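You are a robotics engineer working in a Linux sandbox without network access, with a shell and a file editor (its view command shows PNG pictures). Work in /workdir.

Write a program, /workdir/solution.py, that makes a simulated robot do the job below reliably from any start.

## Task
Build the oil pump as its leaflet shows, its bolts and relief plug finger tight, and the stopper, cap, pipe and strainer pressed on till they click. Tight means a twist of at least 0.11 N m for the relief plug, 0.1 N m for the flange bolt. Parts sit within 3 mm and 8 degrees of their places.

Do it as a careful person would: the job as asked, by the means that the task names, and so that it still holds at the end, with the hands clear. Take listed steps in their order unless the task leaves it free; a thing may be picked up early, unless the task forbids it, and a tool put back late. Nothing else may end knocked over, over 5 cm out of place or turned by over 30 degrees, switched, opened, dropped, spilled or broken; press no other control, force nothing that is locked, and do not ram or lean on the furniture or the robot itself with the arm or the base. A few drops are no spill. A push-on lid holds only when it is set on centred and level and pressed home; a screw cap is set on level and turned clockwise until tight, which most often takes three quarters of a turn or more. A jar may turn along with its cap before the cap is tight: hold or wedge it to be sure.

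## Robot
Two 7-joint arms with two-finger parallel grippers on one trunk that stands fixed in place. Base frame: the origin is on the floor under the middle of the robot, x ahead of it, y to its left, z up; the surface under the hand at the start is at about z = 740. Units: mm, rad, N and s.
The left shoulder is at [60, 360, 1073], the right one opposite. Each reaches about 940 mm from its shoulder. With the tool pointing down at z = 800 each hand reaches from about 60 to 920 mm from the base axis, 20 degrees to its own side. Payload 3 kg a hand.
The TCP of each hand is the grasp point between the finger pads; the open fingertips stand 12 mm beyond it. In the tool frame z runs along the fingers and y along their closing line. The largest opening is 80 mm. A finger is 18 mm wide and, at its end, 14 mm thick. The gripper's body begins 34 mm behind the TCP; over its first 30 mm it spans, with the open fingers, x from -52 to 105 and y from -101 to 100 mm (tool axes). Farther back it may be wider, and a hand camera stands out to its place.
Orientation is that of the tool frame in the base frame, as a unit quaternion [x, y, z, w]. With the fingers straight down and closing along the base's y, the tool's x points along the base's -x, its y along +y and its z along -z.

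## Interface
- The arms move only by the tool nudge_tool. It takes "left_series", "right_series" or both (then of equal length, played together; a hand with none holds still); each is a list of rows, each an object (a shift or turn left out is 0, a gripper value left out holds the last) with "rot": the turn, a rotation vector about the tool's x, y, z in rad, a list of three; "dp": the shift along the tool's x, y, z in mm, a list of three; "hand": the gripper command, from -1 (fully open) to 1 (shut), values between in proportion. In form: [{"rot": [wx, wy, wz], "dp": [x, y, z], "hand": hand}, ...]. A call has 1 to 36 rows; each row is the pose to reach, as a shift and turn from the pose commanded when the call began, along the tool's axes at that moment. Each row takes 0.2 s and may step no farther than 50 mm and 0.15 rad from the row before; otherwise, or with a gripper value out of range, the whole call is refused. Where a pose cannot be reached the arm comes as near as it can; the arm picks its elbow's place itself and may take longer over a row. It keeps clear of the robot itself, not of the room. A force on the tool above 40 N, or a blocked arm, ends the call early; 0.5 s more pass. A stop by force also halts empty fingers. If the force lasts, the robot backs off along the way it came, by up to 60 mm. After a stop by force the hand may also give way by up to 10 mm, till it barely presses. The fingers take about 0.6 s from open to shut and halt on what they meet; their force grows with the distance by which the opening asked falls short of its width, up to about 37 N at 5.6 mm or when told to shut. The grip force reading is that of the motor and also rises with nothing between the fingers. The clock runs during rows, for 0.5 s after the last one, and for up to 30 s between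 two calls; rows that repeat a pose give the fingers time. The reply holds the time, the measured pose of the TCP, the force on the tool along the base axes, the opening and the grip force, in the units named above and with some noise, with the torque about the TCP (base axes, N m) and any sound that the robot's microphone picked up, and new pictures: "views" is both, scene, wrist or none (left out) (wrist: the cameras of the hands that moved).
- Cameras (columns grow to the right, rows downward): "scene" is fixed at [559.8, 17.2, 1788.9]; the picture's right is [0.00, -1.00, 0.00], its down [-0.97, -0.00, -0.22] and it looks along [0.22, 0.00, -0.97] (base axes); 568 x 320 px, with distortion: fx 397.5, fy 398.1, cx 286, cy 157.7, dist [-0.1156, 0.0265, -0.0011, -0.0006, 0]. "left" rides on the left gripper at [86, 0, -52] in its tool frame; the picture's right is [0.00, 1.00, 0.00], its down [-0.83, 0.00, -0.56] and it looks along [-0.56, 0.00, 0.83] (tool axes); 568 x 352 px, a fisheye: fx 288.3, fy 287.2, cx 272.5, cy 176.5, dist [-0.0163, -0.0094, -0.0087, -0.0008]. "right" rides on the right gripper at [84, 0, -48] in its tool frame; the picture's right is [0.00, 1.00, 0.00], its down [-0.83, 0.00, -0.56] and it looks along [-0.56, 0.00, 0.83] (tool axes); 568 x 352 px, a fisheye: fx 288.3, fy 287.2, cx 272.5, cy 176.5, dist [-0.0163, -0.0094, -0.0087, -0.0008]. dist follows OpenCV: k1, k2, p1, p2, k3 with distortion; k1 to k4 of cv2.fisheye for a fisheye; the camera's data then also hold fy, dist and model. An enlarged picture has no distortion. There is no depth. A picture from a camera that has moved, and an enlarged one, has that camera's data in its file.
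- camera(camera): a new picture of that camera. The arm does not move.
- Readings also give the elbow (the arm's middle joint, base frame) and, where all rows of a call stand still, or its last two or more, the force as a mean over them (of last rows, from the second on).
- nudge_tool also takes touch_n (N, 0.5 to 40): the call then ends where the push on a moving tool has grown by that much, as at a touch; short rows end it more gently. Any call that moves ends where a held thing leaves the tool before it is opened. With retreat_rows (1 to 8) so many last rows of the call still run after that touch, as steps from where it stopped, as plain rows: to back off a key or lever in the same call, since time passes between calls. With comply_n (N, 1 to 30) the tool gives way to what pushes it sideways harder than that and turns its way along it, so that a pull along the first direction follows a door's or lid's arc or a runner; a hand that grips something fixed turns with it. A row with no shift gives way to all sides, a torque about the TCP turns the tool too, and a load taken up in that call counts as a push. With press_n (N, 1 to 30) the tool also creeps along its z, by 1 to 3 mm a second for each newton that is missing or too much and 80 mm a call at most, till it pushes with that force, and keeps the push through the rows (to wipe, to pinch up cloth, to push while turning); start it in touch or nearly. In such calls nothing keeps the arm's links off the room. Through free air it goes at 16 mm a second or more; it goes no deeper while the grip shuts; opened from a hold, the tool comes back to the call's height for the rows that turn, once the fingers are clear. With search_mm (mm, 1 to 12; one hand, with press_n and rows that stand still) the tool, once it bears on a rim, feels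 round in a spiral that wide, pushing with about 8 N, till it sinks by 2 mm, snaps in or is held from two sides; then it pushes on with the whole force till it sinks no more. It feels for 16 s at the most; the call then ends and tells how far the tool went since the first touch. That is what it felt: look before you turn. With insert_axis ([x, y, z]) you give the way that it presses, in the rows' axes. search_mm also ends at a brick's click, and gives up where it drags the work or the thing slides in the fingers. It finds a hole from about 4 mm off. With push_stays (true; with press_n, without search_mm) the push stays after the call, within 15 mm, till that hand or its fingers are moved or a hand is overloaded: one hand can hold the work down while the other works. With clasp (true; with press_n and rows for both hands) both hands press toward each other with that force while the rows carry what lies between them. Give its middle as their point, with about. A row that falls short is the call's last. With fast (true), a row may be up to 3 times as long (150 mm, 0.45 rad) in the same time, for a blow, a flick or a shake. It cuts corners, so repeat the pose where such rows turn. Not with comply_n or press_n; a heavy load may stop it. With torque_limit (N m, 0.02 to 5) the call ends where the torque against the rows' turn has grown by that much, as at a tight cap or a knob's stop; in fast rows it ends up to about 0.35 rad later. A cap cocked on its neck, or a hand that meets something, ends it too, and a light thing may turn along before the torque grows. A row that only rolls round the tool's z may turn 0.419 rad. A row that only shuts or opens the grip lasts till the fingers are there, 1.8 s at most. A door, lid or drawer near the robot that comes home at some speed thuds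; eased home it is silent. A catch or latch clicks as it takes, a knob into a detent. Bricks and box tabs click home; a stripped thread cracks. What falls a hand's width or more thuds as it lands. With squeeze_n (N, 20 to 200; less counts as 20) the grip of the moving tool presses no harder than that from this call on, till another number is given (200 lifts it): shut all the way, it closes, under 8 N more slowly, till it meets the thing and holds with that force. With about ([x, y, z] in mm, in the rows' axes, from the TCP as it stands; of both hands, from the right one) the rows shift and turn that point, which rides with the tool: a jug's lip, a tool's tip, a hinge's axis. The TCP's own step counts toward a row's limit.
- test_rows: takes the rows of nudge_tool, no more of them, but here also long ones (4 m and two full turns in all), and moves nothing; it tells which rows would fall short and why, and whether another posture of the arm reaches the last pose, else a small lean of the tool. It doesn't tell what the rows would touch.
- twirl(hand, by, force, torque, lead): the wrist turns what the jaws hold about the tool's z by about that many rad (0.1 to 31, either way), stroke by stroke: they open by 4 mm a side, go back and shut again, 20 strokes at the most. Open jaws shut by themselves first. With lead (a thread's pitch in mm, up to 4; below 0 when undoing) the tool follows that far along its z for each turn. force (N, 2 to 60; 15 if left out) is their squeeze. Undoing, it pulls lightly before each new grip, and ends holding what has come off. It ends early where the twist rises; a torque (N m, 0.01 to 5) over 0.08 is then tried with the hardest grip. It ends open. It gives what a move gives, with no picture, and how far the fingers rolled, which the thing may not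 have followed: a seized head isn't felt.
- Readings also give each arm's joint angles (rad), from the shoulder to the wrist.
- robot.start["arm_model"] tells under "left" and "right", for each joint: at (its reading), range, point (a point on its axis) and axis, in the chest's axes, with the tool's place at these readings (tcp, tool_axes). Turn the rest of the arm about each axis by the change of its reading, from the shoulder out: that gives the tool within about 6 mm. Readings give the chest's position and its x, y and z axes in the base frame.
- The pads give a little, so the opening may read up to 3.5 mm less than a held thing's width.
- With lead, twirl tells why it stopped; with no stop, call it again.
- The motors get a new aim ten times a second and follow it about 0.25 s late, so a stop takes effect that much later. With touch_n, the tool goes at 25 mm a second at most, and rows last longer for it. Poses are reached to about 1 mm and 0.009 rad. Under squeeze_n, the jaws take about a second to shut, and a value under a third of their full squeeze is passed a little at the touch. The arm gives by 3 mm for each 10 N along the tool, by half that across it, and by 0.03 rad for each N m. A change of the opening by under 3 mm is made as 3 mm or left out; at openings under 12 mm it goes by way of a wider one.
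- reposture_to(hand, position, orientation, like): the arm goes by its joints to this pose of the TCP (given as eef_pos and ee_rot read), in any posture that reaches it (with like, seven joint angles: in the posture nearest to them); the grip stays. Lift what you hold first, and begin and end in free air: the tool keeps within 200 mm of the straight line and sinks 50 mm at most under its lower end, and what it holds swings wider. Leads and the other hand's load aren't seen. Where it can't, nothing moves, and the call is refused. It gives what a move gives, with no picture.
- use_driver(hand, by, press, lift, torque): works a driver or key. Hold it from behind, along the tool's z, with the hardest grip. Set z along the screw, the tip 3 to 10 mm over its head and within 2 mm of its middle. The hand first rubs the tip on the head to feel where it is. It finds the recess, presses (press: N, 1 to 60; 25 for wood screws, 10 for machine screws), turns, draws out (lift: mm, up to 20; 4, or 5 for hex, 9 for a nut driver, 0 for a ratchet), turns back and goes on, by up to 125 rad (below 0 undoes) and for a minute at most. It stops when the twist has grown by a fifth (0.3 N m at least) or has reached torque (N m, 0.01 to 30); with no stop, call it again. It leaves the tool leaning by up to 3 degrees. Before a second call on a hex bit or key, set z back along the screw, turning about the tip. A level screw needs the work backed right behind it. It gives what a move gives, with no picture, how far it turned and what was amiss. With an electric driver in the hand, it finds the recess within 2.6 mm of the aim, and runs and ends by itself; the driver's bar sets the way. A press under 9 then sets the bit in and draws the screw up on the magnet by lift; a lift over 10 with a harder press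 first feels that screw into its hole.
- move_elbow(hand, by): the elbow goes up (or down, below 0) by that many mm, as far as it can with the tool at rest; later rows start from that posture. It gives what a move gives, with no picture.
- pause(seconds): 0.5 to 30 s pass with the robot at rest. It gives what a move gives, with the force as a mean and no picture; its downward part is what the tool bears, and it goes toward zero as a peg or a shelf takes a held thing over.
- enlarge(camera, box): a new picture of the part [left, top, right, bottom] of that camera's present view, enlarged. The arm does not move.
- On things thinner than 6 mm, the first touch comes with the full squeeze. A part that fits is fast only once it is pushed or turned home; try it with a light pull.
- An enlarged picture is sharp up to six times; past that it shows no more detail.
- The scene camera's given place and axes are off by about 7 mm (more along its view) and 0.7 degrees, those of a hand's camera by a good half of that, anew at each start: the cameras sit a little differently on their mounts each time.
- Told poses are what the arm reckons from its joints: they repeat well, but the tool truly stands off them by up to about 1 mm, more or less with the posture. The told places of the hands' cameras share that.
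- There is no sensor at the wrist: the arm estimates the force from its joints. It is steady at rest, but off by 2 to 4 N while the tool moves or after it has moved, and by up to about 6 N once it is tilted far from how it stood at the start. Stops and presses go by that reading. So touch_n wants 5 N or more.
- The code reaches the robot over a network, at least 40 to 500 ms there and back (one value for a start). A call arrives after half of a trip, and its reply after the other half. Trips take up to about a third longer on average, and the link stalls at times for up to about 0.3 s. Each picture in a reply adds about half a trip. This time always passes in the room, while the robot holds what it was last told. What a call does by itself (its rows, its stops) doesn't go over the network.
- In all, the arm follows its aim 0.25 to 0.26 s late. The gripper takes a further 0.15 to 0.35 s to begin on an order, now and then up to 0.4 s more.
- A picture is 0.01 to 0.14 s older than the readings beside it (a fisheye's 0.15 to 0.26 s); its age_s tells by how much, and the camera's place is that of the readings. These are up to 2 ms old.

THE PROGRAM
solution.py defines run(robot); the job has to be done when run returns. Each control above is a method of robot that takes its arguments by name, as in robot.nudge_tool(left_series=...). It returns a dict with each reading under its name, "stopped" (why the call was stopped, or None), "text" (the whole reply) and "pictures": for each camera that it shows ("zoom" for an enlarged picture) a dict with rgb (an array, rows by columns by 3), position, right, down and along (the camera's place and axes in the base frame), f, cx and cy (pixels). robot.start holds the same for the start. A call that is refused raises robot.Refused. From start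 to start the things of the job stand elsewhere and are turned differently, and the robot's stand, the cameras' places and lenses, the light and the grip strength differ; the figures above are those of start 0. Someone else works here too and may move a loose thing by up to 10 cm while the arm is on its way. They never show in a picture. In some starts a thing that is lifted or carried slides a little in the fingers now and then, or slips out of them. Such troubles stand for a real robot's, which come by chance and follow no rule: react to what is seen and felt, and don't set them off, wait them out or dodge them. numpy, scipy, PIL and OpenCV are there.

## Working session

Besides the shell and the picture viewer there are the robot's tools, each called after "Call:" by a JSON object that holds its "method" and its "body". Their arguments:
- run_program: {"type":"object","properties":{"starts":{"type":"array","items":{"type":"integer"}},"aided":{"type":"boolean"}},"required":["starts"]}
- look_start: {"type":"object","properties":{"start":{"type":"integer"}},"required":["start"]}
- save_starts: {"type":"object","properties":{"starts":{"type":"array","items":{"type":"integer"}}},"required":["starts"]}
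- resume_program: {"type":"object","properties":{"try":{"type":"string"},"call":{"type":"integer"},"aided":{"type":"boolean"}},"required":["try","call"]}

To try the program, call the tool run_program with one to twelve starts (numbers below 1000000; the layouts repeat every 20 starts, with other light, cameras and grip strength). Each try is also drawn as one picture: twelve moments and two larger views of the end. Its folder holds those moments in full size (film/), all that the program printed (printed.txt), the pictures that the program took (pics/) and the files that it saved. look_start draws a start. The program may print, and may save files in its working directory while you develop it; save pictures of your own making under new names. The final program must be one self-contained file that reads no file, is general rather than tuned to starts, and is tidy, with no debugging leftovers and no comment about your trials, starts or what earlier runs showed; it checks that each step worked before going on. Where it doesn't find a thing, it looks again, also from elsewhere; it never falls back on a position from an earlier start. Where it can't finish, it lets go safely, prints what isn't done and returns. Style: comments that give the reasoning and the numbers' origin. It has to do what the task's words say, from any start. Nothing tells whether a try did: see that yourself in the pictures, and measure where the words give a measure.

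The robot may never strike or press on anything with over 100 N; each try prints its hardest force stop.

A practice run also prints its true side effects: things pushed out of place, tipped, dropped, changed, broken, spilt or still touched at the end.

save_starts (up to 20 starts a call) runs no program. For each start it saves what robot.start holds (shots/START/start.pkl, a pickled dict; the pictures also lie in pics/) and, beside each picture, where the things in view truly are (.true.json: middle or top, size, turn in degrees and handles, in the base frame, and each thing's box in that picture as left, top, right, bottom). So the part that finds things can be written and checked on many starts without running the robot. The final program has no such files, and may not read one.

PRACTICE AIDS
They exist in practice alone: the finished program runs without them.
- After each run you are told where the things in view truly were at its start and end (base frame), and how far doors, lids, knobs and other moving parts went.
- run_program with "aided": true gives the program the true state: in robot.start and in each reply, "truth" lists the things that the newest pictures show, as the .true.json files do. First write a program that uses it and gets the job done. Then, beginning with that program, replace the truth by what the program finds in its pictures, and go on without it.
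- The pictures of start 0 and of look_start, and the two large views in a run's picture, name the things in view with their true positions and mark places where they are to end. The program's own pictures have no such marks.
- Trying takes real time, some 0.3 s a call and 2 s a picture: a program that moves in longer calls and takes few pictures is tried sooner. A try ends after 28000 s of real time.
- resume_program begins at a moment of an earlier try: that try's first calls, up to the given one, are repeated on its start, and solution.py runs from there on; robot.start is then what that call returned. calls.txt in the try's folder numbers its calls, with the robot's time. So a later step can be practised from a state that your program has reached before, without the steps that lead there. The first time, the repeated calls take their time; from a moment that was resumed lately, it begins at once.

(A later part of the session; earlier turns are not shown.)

Call:
{"method": "run_program", "body": {"starts": [57,59,60,61,62,63,64,65,66,67,68,69], "aided": true}}

```text
start 57: the program ran to its end; ended at 1667 s after 1209 calls; force stops 1, the hardest at 40 N; side effects: none; picture: runs/022_start57/film.png
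truly, at the start (base frame, mm): long shafted gear middle [835.0, 239.0, 802.0], turned -90.0 degrees; short shafted gear middle [835.0, 317.0, 782.0], turned -90.0 degrees; dowel pin middle [775.0, 344.0, 770.0], turned -90.0 degrees; dowel pin middle [720.0, 344.0, 770.0], turned -90.0 degrees; relief plunger middle [775.0, 240.0, 771.0], turned -90.0 degrees; relief spring middle [775.0, 292.0, 771.0], turned -90.0 degrees; pump gasket middle [695.0, -168.0, 761.0], turned -90.0 degrees; pump cover middle [835.0, -168.0, 765.0], turned -90.0 degrees; shaft collar middle [850.0, -272.0, 757.0], turned -90.0 degrees; drive sprocket middle [780.0, -295.0, 757.0], turned -90.0 degrees; relief plug middle [775.0, 395.0, 770.0], turned -90.0 degrees; flange bolt middle [720.0, 240.0, 773.0], turned -90.0 degrees; flange bolt middle [720.0, 292.0, 773.0], turned -90.0 degrees; flange bolt middle [668.0, 240.0, 773.0], turned -90.0 degrees; flange bolt middle [668.0, 292.0, 773.0], turned -90.0 degrees; outlet stopper middle [720.0, 395.0, 768.0], turned -90.0 degrees
truly, at the end (base frame, mm): long shafted gear middle [780.0, 68.0, 816.0], turned -92.0 degrees; short shafted gear middle [780.0, 31.0, 796.0], turned -89.0 degrees; dowel pin middle [780.0, 101.0, 803.0], turned -180.0 degrees; dowel pin middle [780.0, -1.0, 802.0], turned -136.0 degrees; relief plunger middle [780.0, -46.0, 781.0], turned -100.0 degrees; relief spring middle [781.0, -46.0, 803.0], turned -108.0 degrees; pump gasket middle [780.0, 50.0, 803.0], turned -90.0 degrees; pump cover middle [780.0, 50.0, 817.0], turned -90.0 degrees; shaft collar middle [780.0, 68.0, 835.0], turned -71.0 degrees; drive sprocket middle [780.0, 68.0, 845.0], turned -90.0 degrees; relief plug middle [780.0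, -46.0, 826.0], turned -120.0 degrees; flange bolt middle [810.0, 2.0, 809.0], turned -123.0 degrees; flange bolt middle [750.0, 98.0, 809.0], turned -126.0 degrees; flange bolt middle [750.0, 2.0, 809.0], turned -97.0 degrees; flange bolt middle [810.0, 98.0, 809.0], turned -107.0 degrees; outlet stopper middle [818.0, 50.0, 823.0], turned -100.0 degrees
Trying again: the cover slipped out of the fingers.

start 59: the program ran to its end; ended at 1869 s after 1194 calls; force stops 0; side effects: none; picture: runs/022_start59/film.png
truly, at the start (base frame, mm): long shafted gear middle [835.0, 239.0, 802.0], turned -90.0 degrees; short shafted gear middle [835.0, 317.0, 782.0], turned -90.0 degrees; dowel pin middle [775.0, 344.0, 770.0], turned -90.0 degrees; dowel pin middle [720.0, 344.0, 770.0], turned -90.0 degrees; relief plunger middle [775.0, 240.0, 771.0], turned -90.0 degrees; relief spring middle [775.0, 292.0, 771.0], turned -90.0 degrees; pump gasket middle [695.0, -168.0, 761.0], turned -90.0 degrees; pump cover middle [835.0, -168.0, 765.0], turned -90.0 degrees; shaft collar middle [850.0, -272.0, 757.0], turned -90.0 degrees; drive sprocket middle [780.0, -295.0, 757.0], turned -90.0 degrees; relief plug middle [775.0, 395.0, 770.0], turned -90.0 degrees; flange bolt middle [720.0, 240.0, 773.0], turned -90.0 degrees; flange bolt middle [720.0, 292.0, 773.0], turned -90.0 degrees; flange bolt middle [668.0, 240.0, 773.0], turned -90.0 degrees; flange bolt middle [668.0, 292.0, 773.0], turned -90.0 degrees; outlet stopper middle [720.0, 395.0, 768.0], turned -90.0 degrees
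truly, at the end (base frame, mm): long shafted gear middle [780.0, 67.0, 816.0], turned -91.0 degrees; short shafted gear middle [780.0, 31.0, 796.0], turned -90.0 degrees; dowel pin middle [780.0, -1.0, 802.0], turned -142.0 degrees; dowel pin middle [780.0, 101.0, 802.0], turned -175.0 degrees; relief plunger middle [780.0, -46.0, 781.0], turned -107.0 degrees; relief spring middle [779.0, -46.0, 803.0], turned -108.0 degrees; pump gasket middle [780.0, 49.0, 803.0], turned -90.0 degrees; pump cover middle [780.0, 50.0, 817.0], turned -90.0 degrees; shaft collar middle [780.0, 68.0, 835.0], turned -73.0 degrees; drive sprocket middle [780.0, 68.0, 845.0], turned -90.0 degrees; relief plug middle [780.0, -46.0, 826.0], turned -120.0 degrees; flange bolt middle [810.0, 98.0, 809.0], turned -108.0 degrees; flange bolt middle [810.0, 2.0, 809.0], turned -126.0 degrees; flange bolt middle [750.0, 2.0, 809.0], turned -97.0 degrees; flange bolt middle [750.0, 98.0, 809.0], turned -127.0 degrees; outlet stopper middle [818.0, 50.0, 823.0], turned -100.0 degrees

start 60: the program ran to its end; ended at 2047 s after 1521 calls; force stops 0; side effects: none; picture: runs/022_start60/film.png
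truly, at the start (base frame, mm): long shafted gear middle [835.0, 239.0, 802.0], turned -90.0 degrees; short shafted gear middle [835.0, 317.0, 782.0], turned -90.0 degrees; dowel pin middle [775.0, 344.0, 770.0], turned -90.0 degrees; dowel pin middle [720.0, 344.0, 770.0], turned -90.0 degrees; relief plunger middle [775.0, 240.0, 771.0], turned -90.0 degrees; relief spring middle [775.0, 292.0, 771.0], turned -90.0 degrees; pump gasket middle [695.0, -168.0, 761.0], turned -90.0 degrees; pump cover middle [835.0, -168.0, 765.0], turned -90.0 degrees; shaft collar middle [850.0, -272.0, 757.0], turned -90.0 degrees; drive sprocket middle [780.0, -295.0, 757.0], turned -90.0 degrees; relief plug middle [775.0, 395.0, 770.0], turned -90.0 degrees; flange bolt middle [720.0, 240.0, 773.0], turned -90.0 degrees; flange bolt middle [720.0, 292.0, 773.0], turned -90.0 degrees; flange bolt middle [668.0, 240.0, 773.0], turned -90.0 degrees; flange bolt middle [668.0, 292.0, 773.0], turned -90.0 degrees; outlet stopper middle [720.0, 395.0, 768.0], turned -90.0 degrees
truly, at the end (base frame, mm): long shafted gear middle [780.0, 67.0, 816.0], turned -90.0 degrees; dowel pin middle [780.0, -1.0, 802.0], turned -135.0 degrees; pump gasket middle [780.0, 50.0, 803.0], turned -91.0 degrees; pump cover middle [780.0, 50.0, 817.0], turned -90.0 degrees; shaft collar middle [780.0, 68.0, 835.0], turned -71.0 degrees; drive sprocket middle [780.0, 68.0, 845.0], turned -90.0 degrees; relief plug middle [780.0, -46.0, 826.0], turned -120.0 degrees; flange bolt middle [810.0, 98.0, 809.0], turned -107.0 degrees; flange bolt middle [810.0, 2.0, 809.0], turned -122.0 degrees; flange bolt middle [750.0, 2.0, 809.0], turned -97.0 degrees; flange bolt middle [750.0, 98.0, 809.0],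 turned -126.0 degrees; outlet stopper middle [818.0, 50.0, 823.0], turned -101.0 degrees; retaining cap middle [780.0, 68.0, 858.0], turned -71.0 degrees; pick-up pipe middle [742.0, 50.0, 843.0], turned -110.0 degrees; oil strainer middle [742.0, 50.0, 881.0], turned -69.0 degrees; green kit board middle [750.0, 50.0, 753.0], turned -90.0 degrees

start 61: the program ran to its end; ended at 1684 s after 1304 calls; force stops 0; side effects: none; picture: runs/022_start61/film.png
truly, at the start (base frame, mm): long shafted gear middle [835.0, 239.0, 802.0], turned -90.0 degrees; short shafted gear middle [835.0, 317.0, 782.0], turned -90.0 degrees; dowel pin middle [775.0, 344.0, 770.0], turned -90.0 degrees; dowel pin middle [720.0, 344.0, 770.0], turned -90.0 degrees; relief plunger middle [775.0, 240.0, 771.0], turned -90.0 degrees; relief spring middle [775.0, 292.0, 771.0], turned -90.0 degrees; pump gasket middle [695.0, -168.0, 761.0], turned -90.0 degrees; pump cover middle [835.0, -168.0, 765.0], turned -90.0 degrees; shaft collar middle [850.0, -272.0, 757.0], turned -90.0 degrees; drive sprocket middle [780.0, -295.0, 757.0], turned -90.0 degrees; relief plug middle [775.0, 395.0, 770.0], turned -90.0 degrees; flange bolt middle [720.0, 240.0, 773.0], turned -90.0 degrees; flange bolt middle [720.0, 292.0, 773.0], turned -90.0 degrees; flange bolt middle [668.0, 240.0, 773.0], turned -90.0 degrees; flange bolt middle [668.0, 292.0, 773.0], turned -90.0 degrees; outlet stopper middle [720.0, 395.0, 768.0], turned -90.0 degrees
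truly, at the end (base frame, mm): long shafted gear middle [780.0, 68.0, 816.0], turned -91.0 degrees; short shafted gear middle [780.0, 32.0, 796.0], turned -90.0 degrees; dowel pin middle [780.0, -1.0, 803.0], turned -150.0 degrees; dowel pin middle [780.0, 101.0, 803.0], turned -176.0 degrees; relief plunger middle [780.0, -46.0, 781.0], turned -99.0 degrees; relief spring middle [781.0, -46.0, 803.0], turned -115.0 degrees; pump gasket middle [780.0, 50.0, 803.0], turned -90.0 degrees; pump cover middle [780.0, 50.0, 817.0], turned -90.0 degrees; shaft collar middle [780.0, 69.0, 835.0], turned -64.0 degrees; drive sprocket middle [780.0, 68.0, 845.0], turned -90.0 degrees; relief plug middle [780.0, -46.0, 826.0], turned -120.0 degrees; flange bolt middle [810.0, 98.0, 809.0], turned -109.0 degrees; flange bolt middle [810.0, 2.0, 809.0], turned -128.0 degrees; flange bolt middle [750.0, 2.0, 809.0], turned -101.0 degrees; flange bolt middle [750.0, 98.0, 809.0], turned -129.0 degrees; outlet stopper middle [818.0, 50.0, 823.0], turned -101.0 degrees
Trying again: the collar has been moved.

start 62: the program ran to its end; ended at 1688 s after 1311 calls; force stops 1, the hardest at 44 N; side effects: none; picture: runs/022_start62/film.png
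truly, at the start (base frame, mm): long shafted gear middle [835.0, 239.0, 802.0], turned -90.0 degrees; short shafted gear middle [835.0, 317.0, 782.0], turned -90.0 degrees; dowel pin middle [775.0, 344.0, 770.0], turned -90.0 degrees; dowel pin middle [720.0, 344.0, 770.0], turned -90.0 degrees; relief plunger middle [775.0, 240.0, 771.0], turned -90.0 degrees; relief spring middle [775.0, 292.0, 771.0], turned -90.0 degrees; pump gasket middle [695.0, -168.0, 761.0], turned -90.0 degrees; pump cover middle [835.0, -168.0, 765.0], turned -90.0 degrees; shaft collar middle [850.0, -272.0, 757.0], turned -90.0 degrees; drive sprocket middle [780.0, -295.0, 757.0], turned -90.0 degrees; relief plug middle [775.0, 395.0, 770.0], turned -90.0 degrees; flange bolt middle [720.0, 240.0, 773.0], turned -90.0 degrees; flange bolt middle [720.0, 292.0, 773.0], turned -90.0 degrees; flange bolt middle [668.0, 240.0, 773.0], turned -90.0 degrees; flange bolt middle [668.0, 292.0, 773.0], turned -90.0 degrees; outlet stopper middle [720.0, 395.0, 768.0], turned -90.0 degrees
truly, at the end (base frame, mm): long shafted gear middle [780.0, 67.0, 816.0], turned -91.0 degrees; short shafted gear middle [780.0, 31.0, 796.0], turned -90.0 degrees; dowel pin middle [780.0, -1.0, 802.0], turned -139.0 degrees; dowel pin middle [780.0, 101.0, 803.0], turned -171.0 degrees; relief plunger middle [780.0, -46.0, 781.0], turned -104.0 degrees; relief spring middle [781.0, -46.0, 803.0], turned -94.0 degrees; pump gasket middle [780.0, 50.0, 803.0], turned -90.0 degrees; pump cover middle [780.0, 50.0, 817.0], turned -90.0 degrees; shaft collar middle [780.0, 68.0, 835.0], turned -71.0 degrees; drive sprocket middle [780.0, 68.0, 845.0], turned -90.0 degrees; relief plug middle [780.0,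 -46.0, 826.0], turned -120.0 degrees; flange bolt middle [810.0, 98.0, 809.0], turned -104.0 degrees; flange bolt middle [750.0, 98.0, 809.0], turned -124.0 degrees; flange bolt middle [750.0, 2.0, 809.0], turned -94.0 degrees; flange bolt middle [810.0, 2.0, 809.0], turned -120.0 degrees; outlet stopper middle [818.0, 50.0, 823.0], turned -100.0 degrees
Trying again: the dowel 1 slipped out of the fingers.
Trying again: the cap slipped out of the fingers.

start 63: the program ran to its end; ended at 1514 s after 1170 calls; force stops 0; side effects: none; picture: runs/022_start63/film.png
truly, at the start (base frame, mm): long shafted gear middle [835.0, 239.0, 802.0], turned -90.0 degrees; short shafted gear middle [835.0, 317.0, 782.0], turned -90.0 degrees; dowel pin middle [775.0, 344.0, 770.0], turned -90.0 degrees; dowel pin middle [720.0, 344.0, 770.0], turned -90.0 degrees; relief plunger middle [775.0, 240.0, 771.0], turned -90.0 degrees; relief spring middle [775.0, 292.0, 771.0], turned -90.0 degrees; pump gasket middle [695.0, -168.0, 761.0], turned -90.0 degrees; pump cover middle [835.0, -168.0, 765.0], turned -90.0 degrees; shaft collar middle [850.0, -272.0, 757.0], turned -90.0 degrees; drive sprocket middle [780.0, -295.0, 757.0], turned -90.0 degrees; relief plug middle [775.0, 395.0, 770.0], turned -90.0 degrees; flange bolt middle [720.0, 240.0, 773.0], turned -90.0 degrees; flange bolt middle [720.0, 292.0, 773.0], turned -90.0 degrees; flange bolt middle [668.0, 240.0, 773.0], turned -90.0 degrees; flange bolt middle [668.0, 292.0, 773.0], turned -90.0 degrees; outlet stopper middle [720.0, 395.0, 768.0], turned -90.0 degrees
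truly, at the end (base frame, mm): long shafted gear middle [780.0, 67.0, 816.0], turned -90.0 degrees; short shafted gear middle [780.0, 31.0, 796.0], turned -90.0 degrees; dowel pin middle [780.0, 101.0, 803.0], turned -176.0 degrees; dowel pin middle [780.0, -1.0, 803.0], turned -145.0 degrees; relief plunger middle [780.0, -46.0, 781.0], turned -107.0 degrees; relief spring middle [780.0, -47.0, 803.0], turned -110.0 degrees; pump gasket middle [780.0, 50.0, 803.0], turned -90.0 degrees; pump cover middle [780.0, 50.0, 817.0], turned -90.0 degrees; shaft collar middle [780.0, 68.0, 835.0], turned -71.0 degrees; drive sprocket middle [780.0, 68.0, 845.0], turned -90.0 degrees; relief plug middle [780.0, -46.0, 826.0], turned -120.0 degrees; flange bolt middle [810.0, 98.0, 809.0], turned -110.0 degrees; flange bolt middle [810.0, 2.0, 809.0], turned -126.0 degrees; flange bolt middle [750.0, 2.0, 809.0], turned -99.0 degrees; flange bolt middle [750.0, 98.0, 809.0], turned -131.0 degrees; outlet stopper middle [818.0, 50.0, 823.0], turned -100.0 degrees

start 64: the program ran to its end; ended at 1774 s after 1078 calls; force stops 1, the hardest at 40 N; side effects: none; picture: runs/022_start64/film.png
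truly, at the start (base frame, mm): long shafted gear middle [835.0, 239.0, 802.0], turned -90.0 degrees; short shafted gear middle [835.0, 317.0, 782.0], turned -90.0 degrees; dowel pin middle [775.0, 344.0, 770.0], turned -90.0 degrees; dowel pin middle [720.0, 344.0, 770.0], turned -90.0 degrees; relief plunger middle [775.0, 240.0, 771.0], turned -90.0 degrees; relief spring middle [775.0, 292.0, 771.0], turned -90.0 degrees; pump gasket middle [695.0, -168.0, 761.0], turned -90.0 degrees; pump cover middle [835.0, -168.0, 765.0], turned -90.0 degrees; shaft collar middle [850.0, -272.0, 757.0], turned -90.0 degrees; drive sprocket middle [780.0, -295.0, 757.0], turned -90.0 degrees; relief plug middle [775.0, 395.0, 770.0], turned -90.0 degrees; flange bolt middle [720.0, 240.0, 773.0], turned -90.0 degrees; flange bolt middle [720.0, 292.0, 773.0], turned -90.0 degrees; flange bolt middle [668.0, 240.0, 773.0], turned -90.0 degrees; flange bolt middle [668.0, 292.0, 773.0], turned -90.0 degrees; outlet stopper middle [720.0, 395.0, 768.0], turned -90.0 degrees
truly, at the end (base frame, mm): long shafted gear middle [780.0, 67.0, 816.0], turned -95.0 degrees; short shafted gear middle [780.0, 31.0, 796.0], turned -126.0 degrees; dowel pin middle [780.0, -1.0, 802.0], turned -139.0 degrees; dowel pin middle [780.0, 101.0, 803.0], turned -175.0 degrees; pump gasket middle [781.0, 50.0, 803.0], turned -90.0 degrees; pump cover middle [780.0, 50.0, 817.0], turned -90.0 degrees; shaft collar middle [780.0, 68.0, 835.0], turned -71.0 degrees; drive sprocket middle [780.0, 68.0, 845.0], turned -90.0 degrees; relief plug middle [655.0, 160.0, 763.0], turned 77.0 degrees; flange bolt middle [720.0, 240.0, 773.0], turned -90.0 degrees; flange bolt middle [750.0, 98.0,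 816.0], turned -110.0 degrees; flange bolt middle [668.0, 240.0, 773.0], turned -90.0 degrees; flange bolt middle [668.0, 292.0, 773.0], turned -90.0 degrees; outlet stopper middle [818.0, 50.0, 823.0], turned -102.0 degrees; retaining cap middle [780.0, 68.0, 858.0], turned -84.0 degrees; pick-up pipe middle [742.0, 50.0, 843.0], turned -109.0 degrees
Trying again: the short gear slipped out of the fingers.
Trying again: the dowel 1 slipped out of the fingers.
Trying again: the relief plunger slipped out of the fingers.
Trying again: the relief spring slipped out of the fingers.
Trying again: the relief plug slipped out of the fingers.
Trying again: the relief plug slipped out of the fingers.
Trying again: the relief plug had to be laid down for a better grip.
FAILED relief plug the relief plug is nowhere to be seen

start 65: the program ran to its end; ended at 1416 s after 515 calls; force stops 0; side effects: none; picture: runs/022_start65/film.png
truly, at the start (base frame, mm): long shafted gear middle [835.0, 239.0, 802.0], turned -90.0 degrees; short shafted gear middle [835.0, 317.0, 782.0], turned -90.0 degrees; dowel pin middle [775.0, 344.0, 770.0], turned -90.0 degrees; dowel pin middle [720.0, 344.0, 770.0], turned -90.0 degrees; relief plunger middle [775.0, 240.0, 771.0], turned -90.0 degrees; relief spring middle [775.0, 292.0, 771.0], turned -90.0 degrees; pump gasket middle [695.0, -168.0, 761.0], turned -90.0 degrees; pump cover middle [835.0, -168.0, 765.0], turned -90.0 degrees; shaft collar middle [850.0, -272.0, 757.0], turned -90.0 degrees; drive sprocket middle [780.0, -295.0, 757.0], turned -90.0 degrees; relief plug middle [775.0, 395.0, 770.0], turned -90.0 degrees; flange bolt middle [720.0, 240.0, 773.0], turned -90.0 degrees; flange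 bolt middle [720.0, 292.0, 773.0], turned -90.0 degrees; flange bolt middle [668.0, 240.0, 773.0], turned -90.0 degrees; flange bolt middle [668.0, 292.0, 773.0], turned -90.0 degrees; outlet stopper middle [720.0, 395.0, 768.0], turned -90.0 degrees
truly, at the end (base frame, mm): long shafted gear middle [648.0, 71.0, 768.0], turned 0.0 degrees; short shafted gear middle [780.0, 31.0, 796.0], turned -90.0 degrees; dowel pin middle [775.0, 344.0, 770.0], turned -90.0 degrees; dowel pin middle [720.0, 344.0, 770.0], turned -90.0 degrees; relief plunger middle [775.0, 240.0, 771.0], turned -90.0 degrees; relief spring middle [775.0, 292.0, 771.0], turned -90.0 degrees; pump gasket middle [695.0, -168.0, 761.0], turned -90.0 degrees; pump cover middle [835.0, -168.0, 765.0], turned -90.0 degrees; shaft collar middle [850.0, -272.0, 757.0], turned -90.0 degrees; drive sprocket middle [780.0, -295.0, 757.0], turned -90.0 degrees; relief plug middle [775.0, 395.0, 770.0], turned -90.0 degrees; flange bolt middle [720.0, 240.0, 773.0], turned -90.0 degrees; flange bolt middle [720.0, 292.0, 773.0], turned -90.0 degrees; flange bolt middle [668.0, 240.0, 773.0], turned -90.0 degrees; flange bolt middle [668.0, 292.0, 773.0], turned -90.0 degrees; outlet stopper middle [720.0, 395.0, 768.0], turned -90.0 degrees
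Trying again: the long gear slipped out of the fingers.
Trying again: the long gear had to be laid down for a better grip.
Trying again: the long gear had to be laid down for a better grip.
Trying again: the long gear had to be laid down for a better grip.
Trying again: the right hand didn't get to [-140.   35.   50.]: out of reach.
Trying again: the right hand didn't get to [-140.   34.   51.]: out of reach.
Trying again: the right hand didn't get to [-140.   34.   51.]: out of reach.
Trying again: the right hand didn't get to [-140.   35.   51.]: out of reach.
Trying again: the right hand didn't get to [-140.   35.   51.]: out of reach.
Trying again: the right hand didn't get to [-140.   34.   51.]: out of reach.
FAILED long gear the right hand didn't get to [-140.   34.   51.]: out of reach

start 66: the program ran to its end; ended at 2318 s after 1078 calls; force stops 0; side effects: none; picture: runs/022_start66/film.png
truly, at the start (base frame, mm): long shafted gear middle [835.0, 239.0, 802.0], turned -90.0 degrees; short shafted gear middle [835.0, 317.0, 782.0], turned -90.0 degrees; dowel pin middle [775.0, 344.0, 770.0], turned -90.0 degrees; dowel pin middle [720.0, 344.0, 770.0], turned -90.0 degrees; relief plunger middle [775.0, 240.0, 771.0], turned -90.0 degrees; relief spring middle [775.0, 292.0, 771.0], turned -90.0 degrees; pump gasket middle [695.0, -168.0, 761.0], turned -90.0 degrees; pump cover middle [835.0, -168.0, 765.0], turned -90.0 degrees; shaft collar middle [850.0, -272.0, 757.0], turned -90.0 degrees; drive sprocket middle [780.0, -295.0, 757.0], turned -90.0 degrees; relief plug middle [775.0, 395.0, 770.0], turned -90.0 degrees; flange bolt middle [720.0, 240.0, 773.0], turned -90.0 degrees; flange bolt middle [720.0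, 292.0, 773.0], turned -90.0 degrees; flange bolt middle [668.0, 240.0, 773.0], turned -90.0 degrees; flange bolt middle [668.0, 292.0, 773.0], turned -90.0 degrees; outlet stopper middle [720.0, 395.0, 768.0], turned -90.0 degrees
truly, at the end (base frame, mm): long shafted gear middle [780.0, 67.0, 816.0], turned -90.0 degrees; short shafted gear middle [780.0, 31.0, 796.0], turned -89.0 degrees; dowel pin middle [780.0, -1.0, 803.0], turned -136.0 degrees; dowel pin middle [780.0, 101.0, 802.0], turned -176.0 degrees; pump gasket middle [780.0, 50.0, 803.0], turned -90.0 degrees; pump cover middle [815.0, -61.0, 812.0], turned -90.0 degrees; shaft collar middle [850.0, -272.0, 757.0], turned -90.0 degrees; drive sprocket middle [780.0, -295.0, 757.0], turned -90.0 degrees; relief plug middle [654.0, 159.0, 763.0], turned -94.0 degrees; flange bolt middle [720.0, 240.0, 773.0], turned -90.0 degrees; flange bolt middle [720.0, 292.0, 773.0], turned -90.0 degrees; flange bolt middle [668.0, 240.0, 773.0], turned -90.0 degrees; flange bolt middle [668.0, 292.0, 773.0], turned -90.0 degrees; outlet stopper middle [720.0, 395.0, 768.0], turned -90.0 degrees; retaining cap middle [850.0, -326.0, 759.0], turned -90.0 degrees; pick-up pipe middle [835.0, 395.0, 791.0], turned -90.0 degrees
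Trying again: the relief plug slipped out of the fingers.
Trying again: the relief plug had to be laid down for a better grip.
Trying again: the relief plug slipped out of the fingers.
Trying again: the relief plug had to be laid down for a better grip.
Trying again: the relief plug had to be laid down for a better grip.
Trying again: the relief plug had to be laid down for a better grip.
Trying again: the relief plug slipped out of the fingers.
Trying again: the relief plug had to be laid down for a better grip.
FAILED relief plug the relief plug is nowhere to be seen
Trying again: the gasket slipped out of the fingers.
Trying again: the cover slipped out of the fingers.
FAILED cover the cover is nowhere to be seen

start 67: the program ran to its end; ended at 2906 s after 1482 calls; force stops 0; side effects: none; picture: runs/022_start67/film.png
truly, at the start (base frame, mm): long shafted gear middle [835.0, 239.0, 802.0], turned -90.0 degrees; short shafted gear middle [835.0, 317.0, 782.0], turned -90.0 degrees; dowel pin middle [775.0, 344.0, 770.0], turned -90.0 degrees; dowel pin middle [720.0, 344.0, 770.0], turned -90.0 degrees; relief plunger middle [775.0, 240.0, 771.0], turned -90.0 degrees; relief spring middle [775.0, 292.0, 771.0], turned -90.0 degrees; pump gasket middle [695.0, -168.0, 761.0], turned -90.0 degrees; pump cover middle [835.0, -168.0, 765.0], turned -90.0 degrees; shaft collar middle [850.0, -272.0, 757.0], turned -90.0 degrees; drive sprocket middle [780.0, -295.0, 757.0], turned -90.0 degrees; relief plug middle [775.0, 395.0, 770.0], turned -90.0 degrees; flange bolt middle [720.0, 240.0, 773.0], turned -90.0 degrees; flange bolt middle [720.0, 292.0, 773.0], turned -90.0 degrees; flange bolt middle [668.0, 240.0, 773.0],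 turned -90.0 degrees; flange bolt middle [668.0, 292.0, 773.0], turned -90.0 degrees; outlet stopper middle [720.0, 395.0, 768.0], turned -90.0 degrees
truly, at the end (base frame, mm): dowel pin middle [780.0, -1.0, 802.0], turned -167.0 degrees; relief spring middle [781.0, -45.0, 803.0], turned 60.0 degrees; pump gasket middle [781.0, 50.0, 803.0], turned -90.0 degrees; pump cover middle [781.0, 50.0, 817.0], turned -90.0 degrees; shaft collar middle [781.0, 68.0, 835.0], turned -72.0 degrees; drive sprocket middle [781.0, 68.0, 845.0], turned -75.0 degrees; relief plug middle [780.0, -46.0, 832.0], turned -169.0 degrees; flange bolt middle [720.0, 240.0, 773.0], turned -90.0 degrees; flange bolt middle [720.0, 292.0, 773.0], turned -90.0 degrees; flange bolt middle [750.0, 2.0, 816.0], turned -70.0 degrees; flange bolt middle [668.0, 292.0, 773.0], turned -90.0 degrees; outlet stopper middle [819.0, 50.0, 823.0], turned -121.0 degrees; retaining cap middle [781.0, 68.0, 858.0], turned -74.0 degrees; pick-up pipe middle [819.0, 344.0, 775.0], turned -12.0 degrees; oil strainer middle [741.0, 50.0, 833.0], turned 136.0 degrees; green kit board middle [750.0, 50.0, 753.0], turned -90.0 degrees
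Trying again: the relief spring slipped out of the fingers.
Trying again: the relief plug won't go in.
Trying again: the relief plug slipped out of the fingers.
Trying again: the flange bolt 4 slipped out of the fingers.
Trying again: the stopper slipped out of the fingers.
Trying again: the sprocket slipped out of the fingers.
Trying again: the pipe slipped out of the fingers.
FAILED pipe the pipe is nowhere to be seen
Trying again: the strainer isn't in its seat.
Trying again: the strainer isn't in its seat.
Trying again: the strainer isn't in its seat.
Trying again: the strainer had to be laid down for a better grip.
Trying again: the strainer isn't in its seat.
Trying again: the strainer had to be laid down for a better grip.
Trying again: the strainer isn't in its seat.
Trying again: the strainer isn't in its seat.
Trying again: the strainer isn't in its seat.
Trying again: the strainer isn't in its seat.
FAILED strainer the strainer is nowhere to be seen

start 68: the program ran to its end; ended at 1350 s after 762 calls; force stops 1, the hardest at 42 N; side effects: none; picture: runs/022_start68/film.png
truly, at the start (base frame, mm): long shafted gear middle [835.0, 239.0, 802.0], turned -90.0 degrees; short shafted gear middle [835.0, 317.0, 782.0], turned -90.0 degrees; dowel pin middle [775.0, 344.0, 770.0], turned -90.0 degrees; dowel pin middle [720.0, 344.0, 770.0], turned -90.0 degrees; relief plunger middle [775.0, 240.0, 771.0], turned -90.0 degrees; relief spring middle [775.0, 292.0, 771.0], turned -90.0 degrees; pump gasket middle [695.0, -168.0, 761.0], turned -90.0 degrees; pump cover middle [835.0, -168.0, 765.0], turned -90.0 degrees; shaft collar middle [850.0, -272.0, 757.0], turned -90.0 degrees; drive sprocket middle [780.0, -295.0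, 757.0], turned -90.0 degrees; relief plug middle [775.0, 395.0, 770.0], turned -90.0 degrees; flange bolt middle [720.0, 240.0, 773.0], turned -90.0 degrees; flange bolt middle [720.0, 292.0, 773.0], turned -90.0 degrees; flange bolt middle [668.0, 240.0, 773.0], turned -90.0 degrees; flange bolt middle [668.0, 292.0, 773.0], turned -90.0 degrees; outlet stopper middle [720.0, 395.0, 768.0], turned -90.0 degrees
truly, at the end (base frame, mm): long shafted gear middle [780.0, 67.0, 816.0], turned -90.0 degrees; dowel pin middle [780.0, -1.0, 802.0], turned -135.0 degrees; pump gasket middle [780.0, 49.0, 803.0], turned -90.0 degrees; pump cover middle [780.0, 50.0, 817.0], turned -90.0 degrees; shaft collar middle [780.0, 68.0, 835.0], turned -76.0 degrees; drive sprocket middle [780.0, 68.0, 845.0], turned -90.0 degrees; relief plug middle [780.0, -47.0, 832.0], turned -168.0 degrees; flange bolt middle [720.0, 240.0, 773.0], turned -90.0 degrees; flange bolt middle [751.0, 97.0, 816.0], turned -5.0 degrees; flange bolt middle [668.0, 240.0, 773.0], turned -90.0 degrees; flange bolt middle [668.0, 292.0, 773.0], turned -90.0 degrees; outlet stopper middle [818.0, 50.0, 823.0], turned -100.0 degrees; retaining cap middle [780.0, 67.0, 858.0], turned -73.0 degrees; pick-up pipe middle [742.0, 50.0, 843.0], turned -110.0 degrees; oil strainer middle [742.0, 50.0, 881.0], turned -73.0 degrees; green kit board middle [750.0, 50.0, 753.0], turned -90.0 degrees
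Trying again: the flange bolt 1 slipped out of the fingers.
Trying again: the flange bolt 1 had to be laid down for a better grip.
Trying again: the collar slipped out of the fingers.
Trying again: the cap slipped out of the fingers.
Trying again: the strainer slipped out of the fingers.

start 69: the program ran to its end; ended at 2556 s after 1603 calls; force stops 0; side effects: oilpump strainer on the floor; picture: runs/022_start69/film.png
truly, at the start (base frame, mm): long shafted gear middle [835.0, 239.0, 802.0], turned -90.0 degrees; short shafted gear middle [835.0, 317.0, 782.0], turned -90.0 degrees; dowel pin middle [775.0, 344.0, 770.0], turned -90.0 degrees; dowel pin middle [720.0, 344.0, 770.0], turned -90.0 degrees; relief plunger middle [775.0, 240.0, 771.0], turned -90.0 degrees; relief spring middle [775.0, 292.0, 771.0], turned -90.0 degrees; pump gasket middle [695.0, -168.0, 761.0], turned -90.0 degrees; pump cover middle [835.0, -168.0, 765.0], turned -90.0 degrees; shaft collar middle [850.0, -272.0, 757.0], turned -90.0 degrees; drive sprocket middle [780.0, -295.0, 757.0], turned -90.0 degrees; relief plug middle [775.0, 395.0, 770.0], turned -90.0 degrees; flange bolt middle [720.0, 240.0, 773.0], turned -90.0 degrees; flange bolt middle [720.0, 292.0, 773.0], turned -90.0 degrees; flange bolt middle [668.0, 240.0, 773.0], turned -90.0 degrees; flange bolt middle [668.0, 292.0, 773.0], turned -90.0 degrees; outlet stopper middle [720.0, 395.0, 768.0], turned -90.0 degrees
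truly, at the end (base frame, mm): pump gasket middle [780.0, 50.0, 803.0], turned -90.0 degrees; pump cover middle [780.0, 50.0, 817.0], turned -90.0 degrees; shaft collar middle [781.0, 67.0, 835.0], turned -74.0 degrees; drive sprocket middle [781.0, 68.0, 845.0], turned -88.0 degrees; relief plug middle [780.0, -46.0, 832.0], turned -168.0 degrees; flange bolt middle [720.0, 240.0, 773.0], turned -90.0 degrees; flange bolt middle [810.0, 1.0, 816.0], turned -109.0 degrees; flange bolt middle [668.0, 240.0, 773.0], turned -90.0 degrees; flange bolt middle [668.0, 292.0, 773.0], turned -90.0 degrees; outlet stopper middle [818.0, 50.0, 823.0], turned -95.0 degrees; retaining cap middle [780.0, 68.0, 858.0], turned -80.0 degrees; pick-up pipe middle [650.0, 174.0, 761.0], turned -156.0 degrees; oil strainer middle [277.0, 83.0, 12.0], turned -99.0 degrees; green kit board middle [750.0, 50.0, 753.0], turned -90.0 degrees; pump body middle [780.0, 28.0, 787.0], turned -90.0 degrees
Trying again: the cover slipped out of the fingers.
Trying again: the flange bolt 2 slipped out of the fingers.
Trying again: the stopper slipped out of the fingers.
Trying again: the collar slipped out of the fingers.
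Trying again: the pipe slipped out of the fingers.
Trying again: the pipe had to be laid down for a better grip.
FAILED pipe the pipe is nowhere to be seen
Trying again: the strainer slipped out of the fingers.
Trying again: the strainer isn't in its seat.
Trying again: the strainer isn't in its seat.
Trying again: the strainer isn't in its seat.
Trying again: the strainer isn't in its seat.
Trying again: the strainer isn't in its seat.
Trying again: the strainer isn't in its seat.
FAILED strainer the strainer is nowhere to be seen
```

```bash
cd /workdir; cat dev/ev.sh; for s in 57 59 60 61 62 63; do echo == $s; grep -E "LOST|FAILED|END" runs/022_start$s/out.txt; done
```

```text
#!/bin/bash
grep -a "INJECT\|LOST\|examined\|FAILED\| plan \|state \|searched\|Trouble\|Error" $1/out.txt | grep -v "raise " | sed 's/FAILED \([a-z0-9 ]*\) .*/FAILED \1/; s/<run_path>.//' | cut -c1-${2:-170}
== 57
[406 1087s] LOST the cover slipped out of the fingers [  44.8 -183.3   64.6]
[1207 4785s] END
== 59
[1192 5288s] END
== 60
[1519 5076s] END
== 61
[1116 4880s] LOST the collar has been moved [  67.3 -320.6  -40. ]
[1302 5634s] END
== 62
[131 386s] LOST the dowel 1 slipped out of the fingers [-17.5 265.7   8.8]
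[1163 4421s] LOST the cap slipped out of the fingers [  69.  -376.1  -15.3]
[1309 4830s] END
== 63
[1168 4702s] END
```

View /workdir/runs/022_start59/film.png

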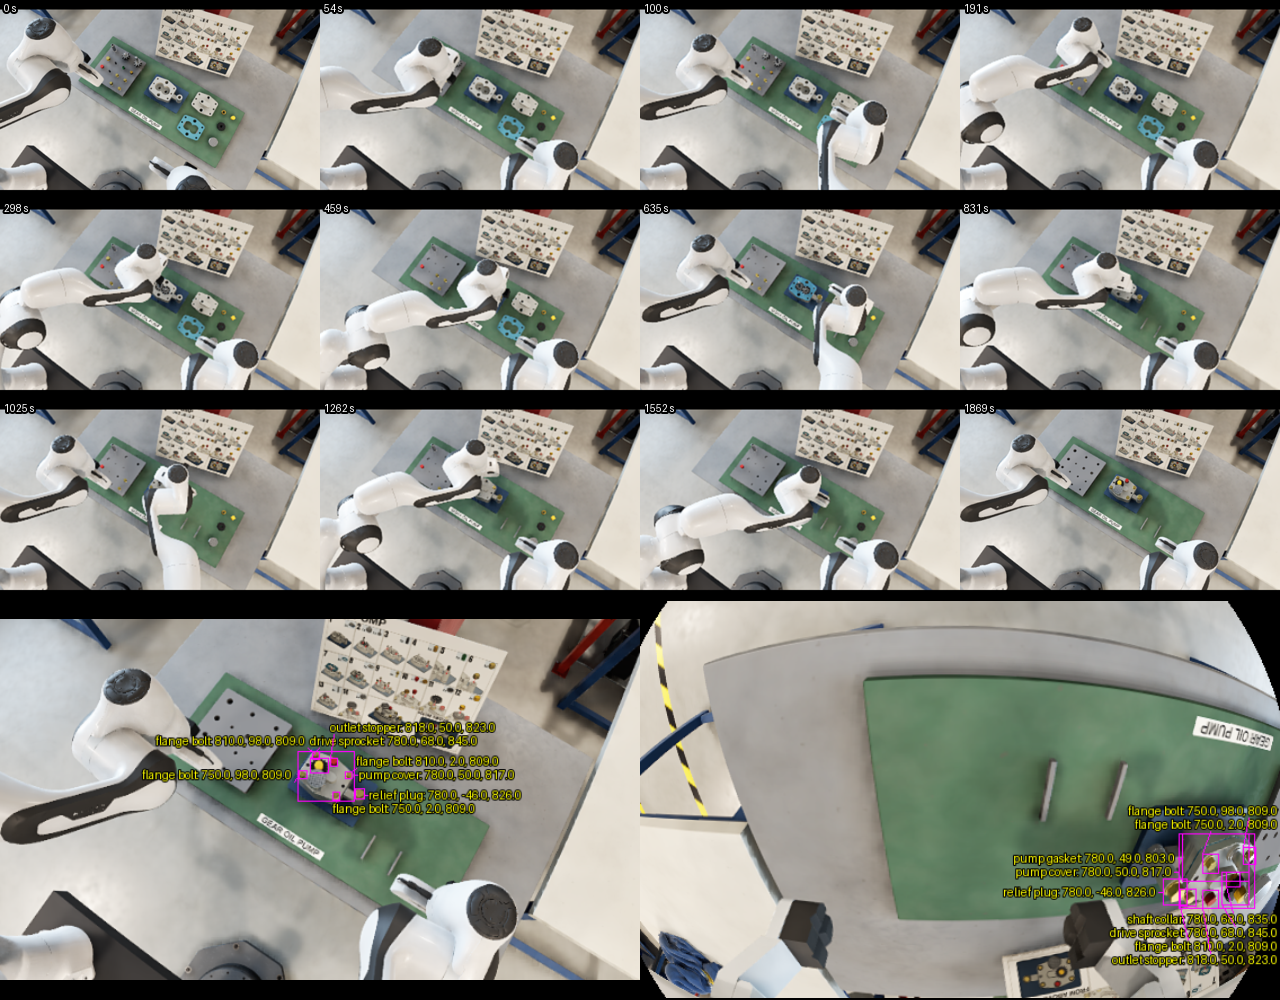

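```bash
cd /workdir; for s in 57 59 60 61 62 63; do echo == $s; grep -aE "gauge (cap|pipe|strainer|stopper)|pressed" runs/022_start$s/out.txt | cut -c1-150 | tail -14; done
```

```text
== 57
[167 496s]   pressed [-0.2  0.2  0.4] [-0.1  1.1  2. ] False
[218 626s]   pressed [-0.4 -0.   0.4] [ 0.5  0.8 -0.5] False
[1034 4240s]   gauge stopper 0.91 0.93 32.34 0.0 0.0 T[-0.1  0.8 -0.9] 0 -100.0
[1047 4304s]   pressed [ 0.4  0.5 -0.4] [1.7 1.  1.4] True
[1050 4310s]   gauge stopper 0.58 0.99 31.48 0.0 0.0 T[-0.1  0.8 -1. ] 0 -100.0
[1114 4463s]   gauge cap 0.78 0.97 65.16 0.0 0.0 
[1127 4517s]   pressed [-0.5 -0.  -0.1] [1.5 0.3 1.6] True
[1130 4525s]   gauge cap 0.82 0.97 63.65 0.0 0.0 
[1150 4572s]   gauge pipe 0.62 0.92 78.28 0.0 0.0 
[1165 4652s]   pressed [ 0.4  0.7 -0.7] [0.7 0.4 0.2] True
[1168 4658s]   gauge pipe 0.94 0.94 77.15 0.0 0.0 
[1189 4710s]   gauge strainer 0.88 0.89 92.59 0.0 0.0 
[1203 4776s]   pressed [0.  0.4 0.8] [ 1.5 -0.2 -1.3] True
[1206 4784s]   gauge strainer 0.67 0.66 91.47 0.0 0.0 
== 59
[166 552s]   pressed [-0.4  0.6 -0. ] [-2.5 -0.4  4.1] False
[220 724s]   pressed [-0.6  0.4 -0.3] [-0.3  0.3  3.8] False
[1014 4559s]   gauge stopper 0.92 0.97 32.6 0.0 0.0 T[-0.1  0.4 -1. ] 0 -101.0
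[1028 4643s]   pressed [-0.6 -0.1 -0.8] [ 1.9 -2.8  1.8] True
[1031 4652s]   gauge stopper 0.85 0.97 31.29 0.0 0.0 T[-0.1  0.4 -0.7] 0 -100.0
[1096 4827s]   gauge cap 0.82 0.93 65.27 0.0 0.0 
[1112 4908s]   pressed [-0.4  0.1 -0.6] [ 1.6 -1.8  4. ] True
[1115 4917s]   gauge cap 0.97 0.97 63.8 0.0 0.0 
[1136 4973s]   gauge pipe 0.94 0.96 78.37 0.0 0.0 
[1149 5076s]   pressed [-0.3  0.2 -1.2] [ 2.7 -2.   1.1] True
[1152 5089s]   gauge pipe 0.89 0.94 76.81 0.0 0.0 
[1174 5182s]   gauge strainer 0.67 0.76 92.54 0.0 0.0 
[1188 5276s]   pressed [-0.8  0.1  0.5] [ 2.1 -1.5  2.3] True
[1191 5287s]   gauge strainer 0.69 0.8 91.35 0.0 0.0 
== 60
[165 477s]   pressed [-0.6  0.5  0.2] [-1.2  1.9 -3.2] False
[217 592s]   pressed [-0.8  0.6  0.4] [-1.   0.6 -4.3] False
[1001 3911s]   gauge stopper 0.8 0.86 33.05 0.0 0.0 T[-0.2 -0.9 -1.1] 0 -100.0
[1016 3989s]   pressed [-0.4  0.1 -0.5] [-0.7 -0.  -0.8] True
[1019 3995s]   gauge stopper 0.91 0.93 31.56 0.0 0.0 T[-0.2  0.1 -0.6] 0 -101.0
[1419 4729s]   gauge cap 0.97 0.97 64.95 0.0 0.0 T[ 0.8  0.  -0.5] 0 -71.0
[1435 4809s]   pressed [-0.9  0.7 -0.4] [ 0.  -1.  -2.3] True
[1438 4815s]   gauge cap 0.97 0.98 63.91 0.0 0.0 T[-0.2  0.  -0.5] 0 -71.0
[1458 4865s]   gauge pipe 0.51 0.86 78.53 0.0 0.0 T[-0.2 -0.1 -2.1] 0 -110.0
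[1472 4937s]   pressed [-0.6 -0.4 -1. ] [-1.7 -0.  -1.4] True
[1475 4942s]   gauge pipe 0.54 0.87 77.39 0.0 0.0 T[-0.2 -0.1 -2. ] 0 -110.0
[1499 4992s]   gauge strainer 0.87 0.86 92.43 0.0 0.0 T[-0.2 -0.1 -0.1] 0 -70.0
[1515 5066s]   pressed [-0.7  0.2  0.5] [-2.1 -0.   0.2] True
[1518 5075s]   gauge strainer 0.62 0.7 91.7 0.0 0.0 
== 61
[169 502s]   pressed [-0.3 -0.1  0. ] [-1.5 -0.1 -0.1] False
[222 627s]   pressed [-0.5 -0.  -0.1] [-1.6 -0.6  2.8] False
[1089 4780s]   gauge stopper 0.37 0.72 32.21 0.0 0.0 T[-0.2  0.9 -0.9] 0 -100.0
[1104 4858s]   pressed [ 0.3  0.3 -0.9] [ 0.6 -0.9  0. ] True
[1107 4865s]   gauge stopper 0.52 1.0 31.43 0.0 0.0 T[-0.2  0.9 -1.1] 0 -101.0
[1202 5121s]   gauge cap 0.38 0.99 64.95 0.0 0.0 
[1219 5240s]   pressed [-0.4 -0.2 -0.6] [-0.2 -1.4  0.3] True
[1222 5248s]   gauge cap 0.34 1.0 63.56 0.0 0.0 
[1242 5325s]   gauge pipe 0.35 0.94 77.76 0.0 0.0 
[1257 5408s]   pressed [ 0.8 -0.2 -1.3] [ 0.2 -0.4  1. ] True
[1260 5415s]   gauge pipe 0.36 0.97 77.13 0.0 0.0 
[1282 5530s]   gauge strainer 0.55 0.53 93.33 0.0 0.0 
[1298 5626s]   pressed [-0.8  0.6  0.5] [ 1.4 -0.9  0.4] True
[1301 5632s]   gauge strainer 0.51 0.9 91.23 0.0 0.0 
== 62
[231 606s]   pressed [0.8 0.6 0.3] [-0.6 -0.6 -0.2] False
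[283 748s]   pressed [0.1 0.8 0.1] [-0.9 -0.   1.1] False
[1093 4227s]   gauge stopper 0.97 0.83 32.97 0.0 0.0 T[-0.2  0.1 -1.1] 0 -100.0
[1105 4276s]   pressed [-1.1  0.8 -0.6] [-1.5 -3.   2.2] True
[1108 4282s]   gauge stopper 0.66 0.99 31.88 0.0 0.0 T[-0.2  0.1 -1. ] 0 -100.0
[1207 4500s]   gauge cap 0.96 0.99 65.27 0.0 0.0 
[1223 4563s]   pressed [-1.1  0.3 -0.4] [ 0.  -0.1  1.3] True
[1226 4569s]   gauge cap 0.99 0.98 64.49 0.0 0.0 
[1245 4620s]   gauge pipe 0.92 0.9 79.0 0.0 0.0 
[1261 4690s]   pressed [-0.7  0.3 -1. ] [1.1 0.6 3.2] True
[1264 4695s]   gauge pipe 0.97 0.96 77.65 0.0 0.0 
[1289 4751s]   gauge strainer 0.59 0.57 93.77 0.0 0.0 
[1305 4824s]   pressed [-0.2  0.4  0.9] [-0.2  1.3  2.6] True
[1308 4830s]   gauge strainer 0.59 0.56 92.58 0.0 0.0 
== 63
[165 480s]   pressed [-0.1 -0.1  0.4] [-0.8  0.   1.3] False
[215 599s]   pressed [0.6 0.7 0.3] [ 0.3 -0.7  1.3] False
[991 4151s]   gauge stopper 0.74 0.73 32.89 0.0 0.0 T[-0.   0.1 -0.7] 0 -100.0
[1001 4194s]   pressed [-0.5  0.5 -0.4] [-0.1 -1.7  0.6] True
[1004 4201s]   gauge stopper 0.91 0.93 31.58 0.0 0.0 T[-0.   0.1 -0.4] 0 -100.0
[1069 4364s]   gauge cap 0.98 0.98 65.3 0.0 0.0 
[1083 4425s]   pressed [ 0.5 -0.6 -0.2] [0.6 0.4 2.9] True
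[1086 4432s]   gauge cap 0.97 0.97 64.34 0.0 0.0 
[1107 4483s]   gauge pipe 0.93 0.93 78.68 0.0 0.0 
[1122 4561s]   pressed [-0.7  0.5 -0.8] [-0.8 -0.4  0.4] True
[1125 4568s]   gauge pipe 0.78 0.94 77.6 0.0 0.0 
[1149 4622s]   gauge strainer 0.52 0.5 90.9 0.0 0.0 
[1164 4693s]   pressed [ 0.1 -0.   0.9] [0.9 0.3 3.9] True
[1167 4700s]   gauge strainer 0.59 0.6 91.91 0.0 0.0 
```

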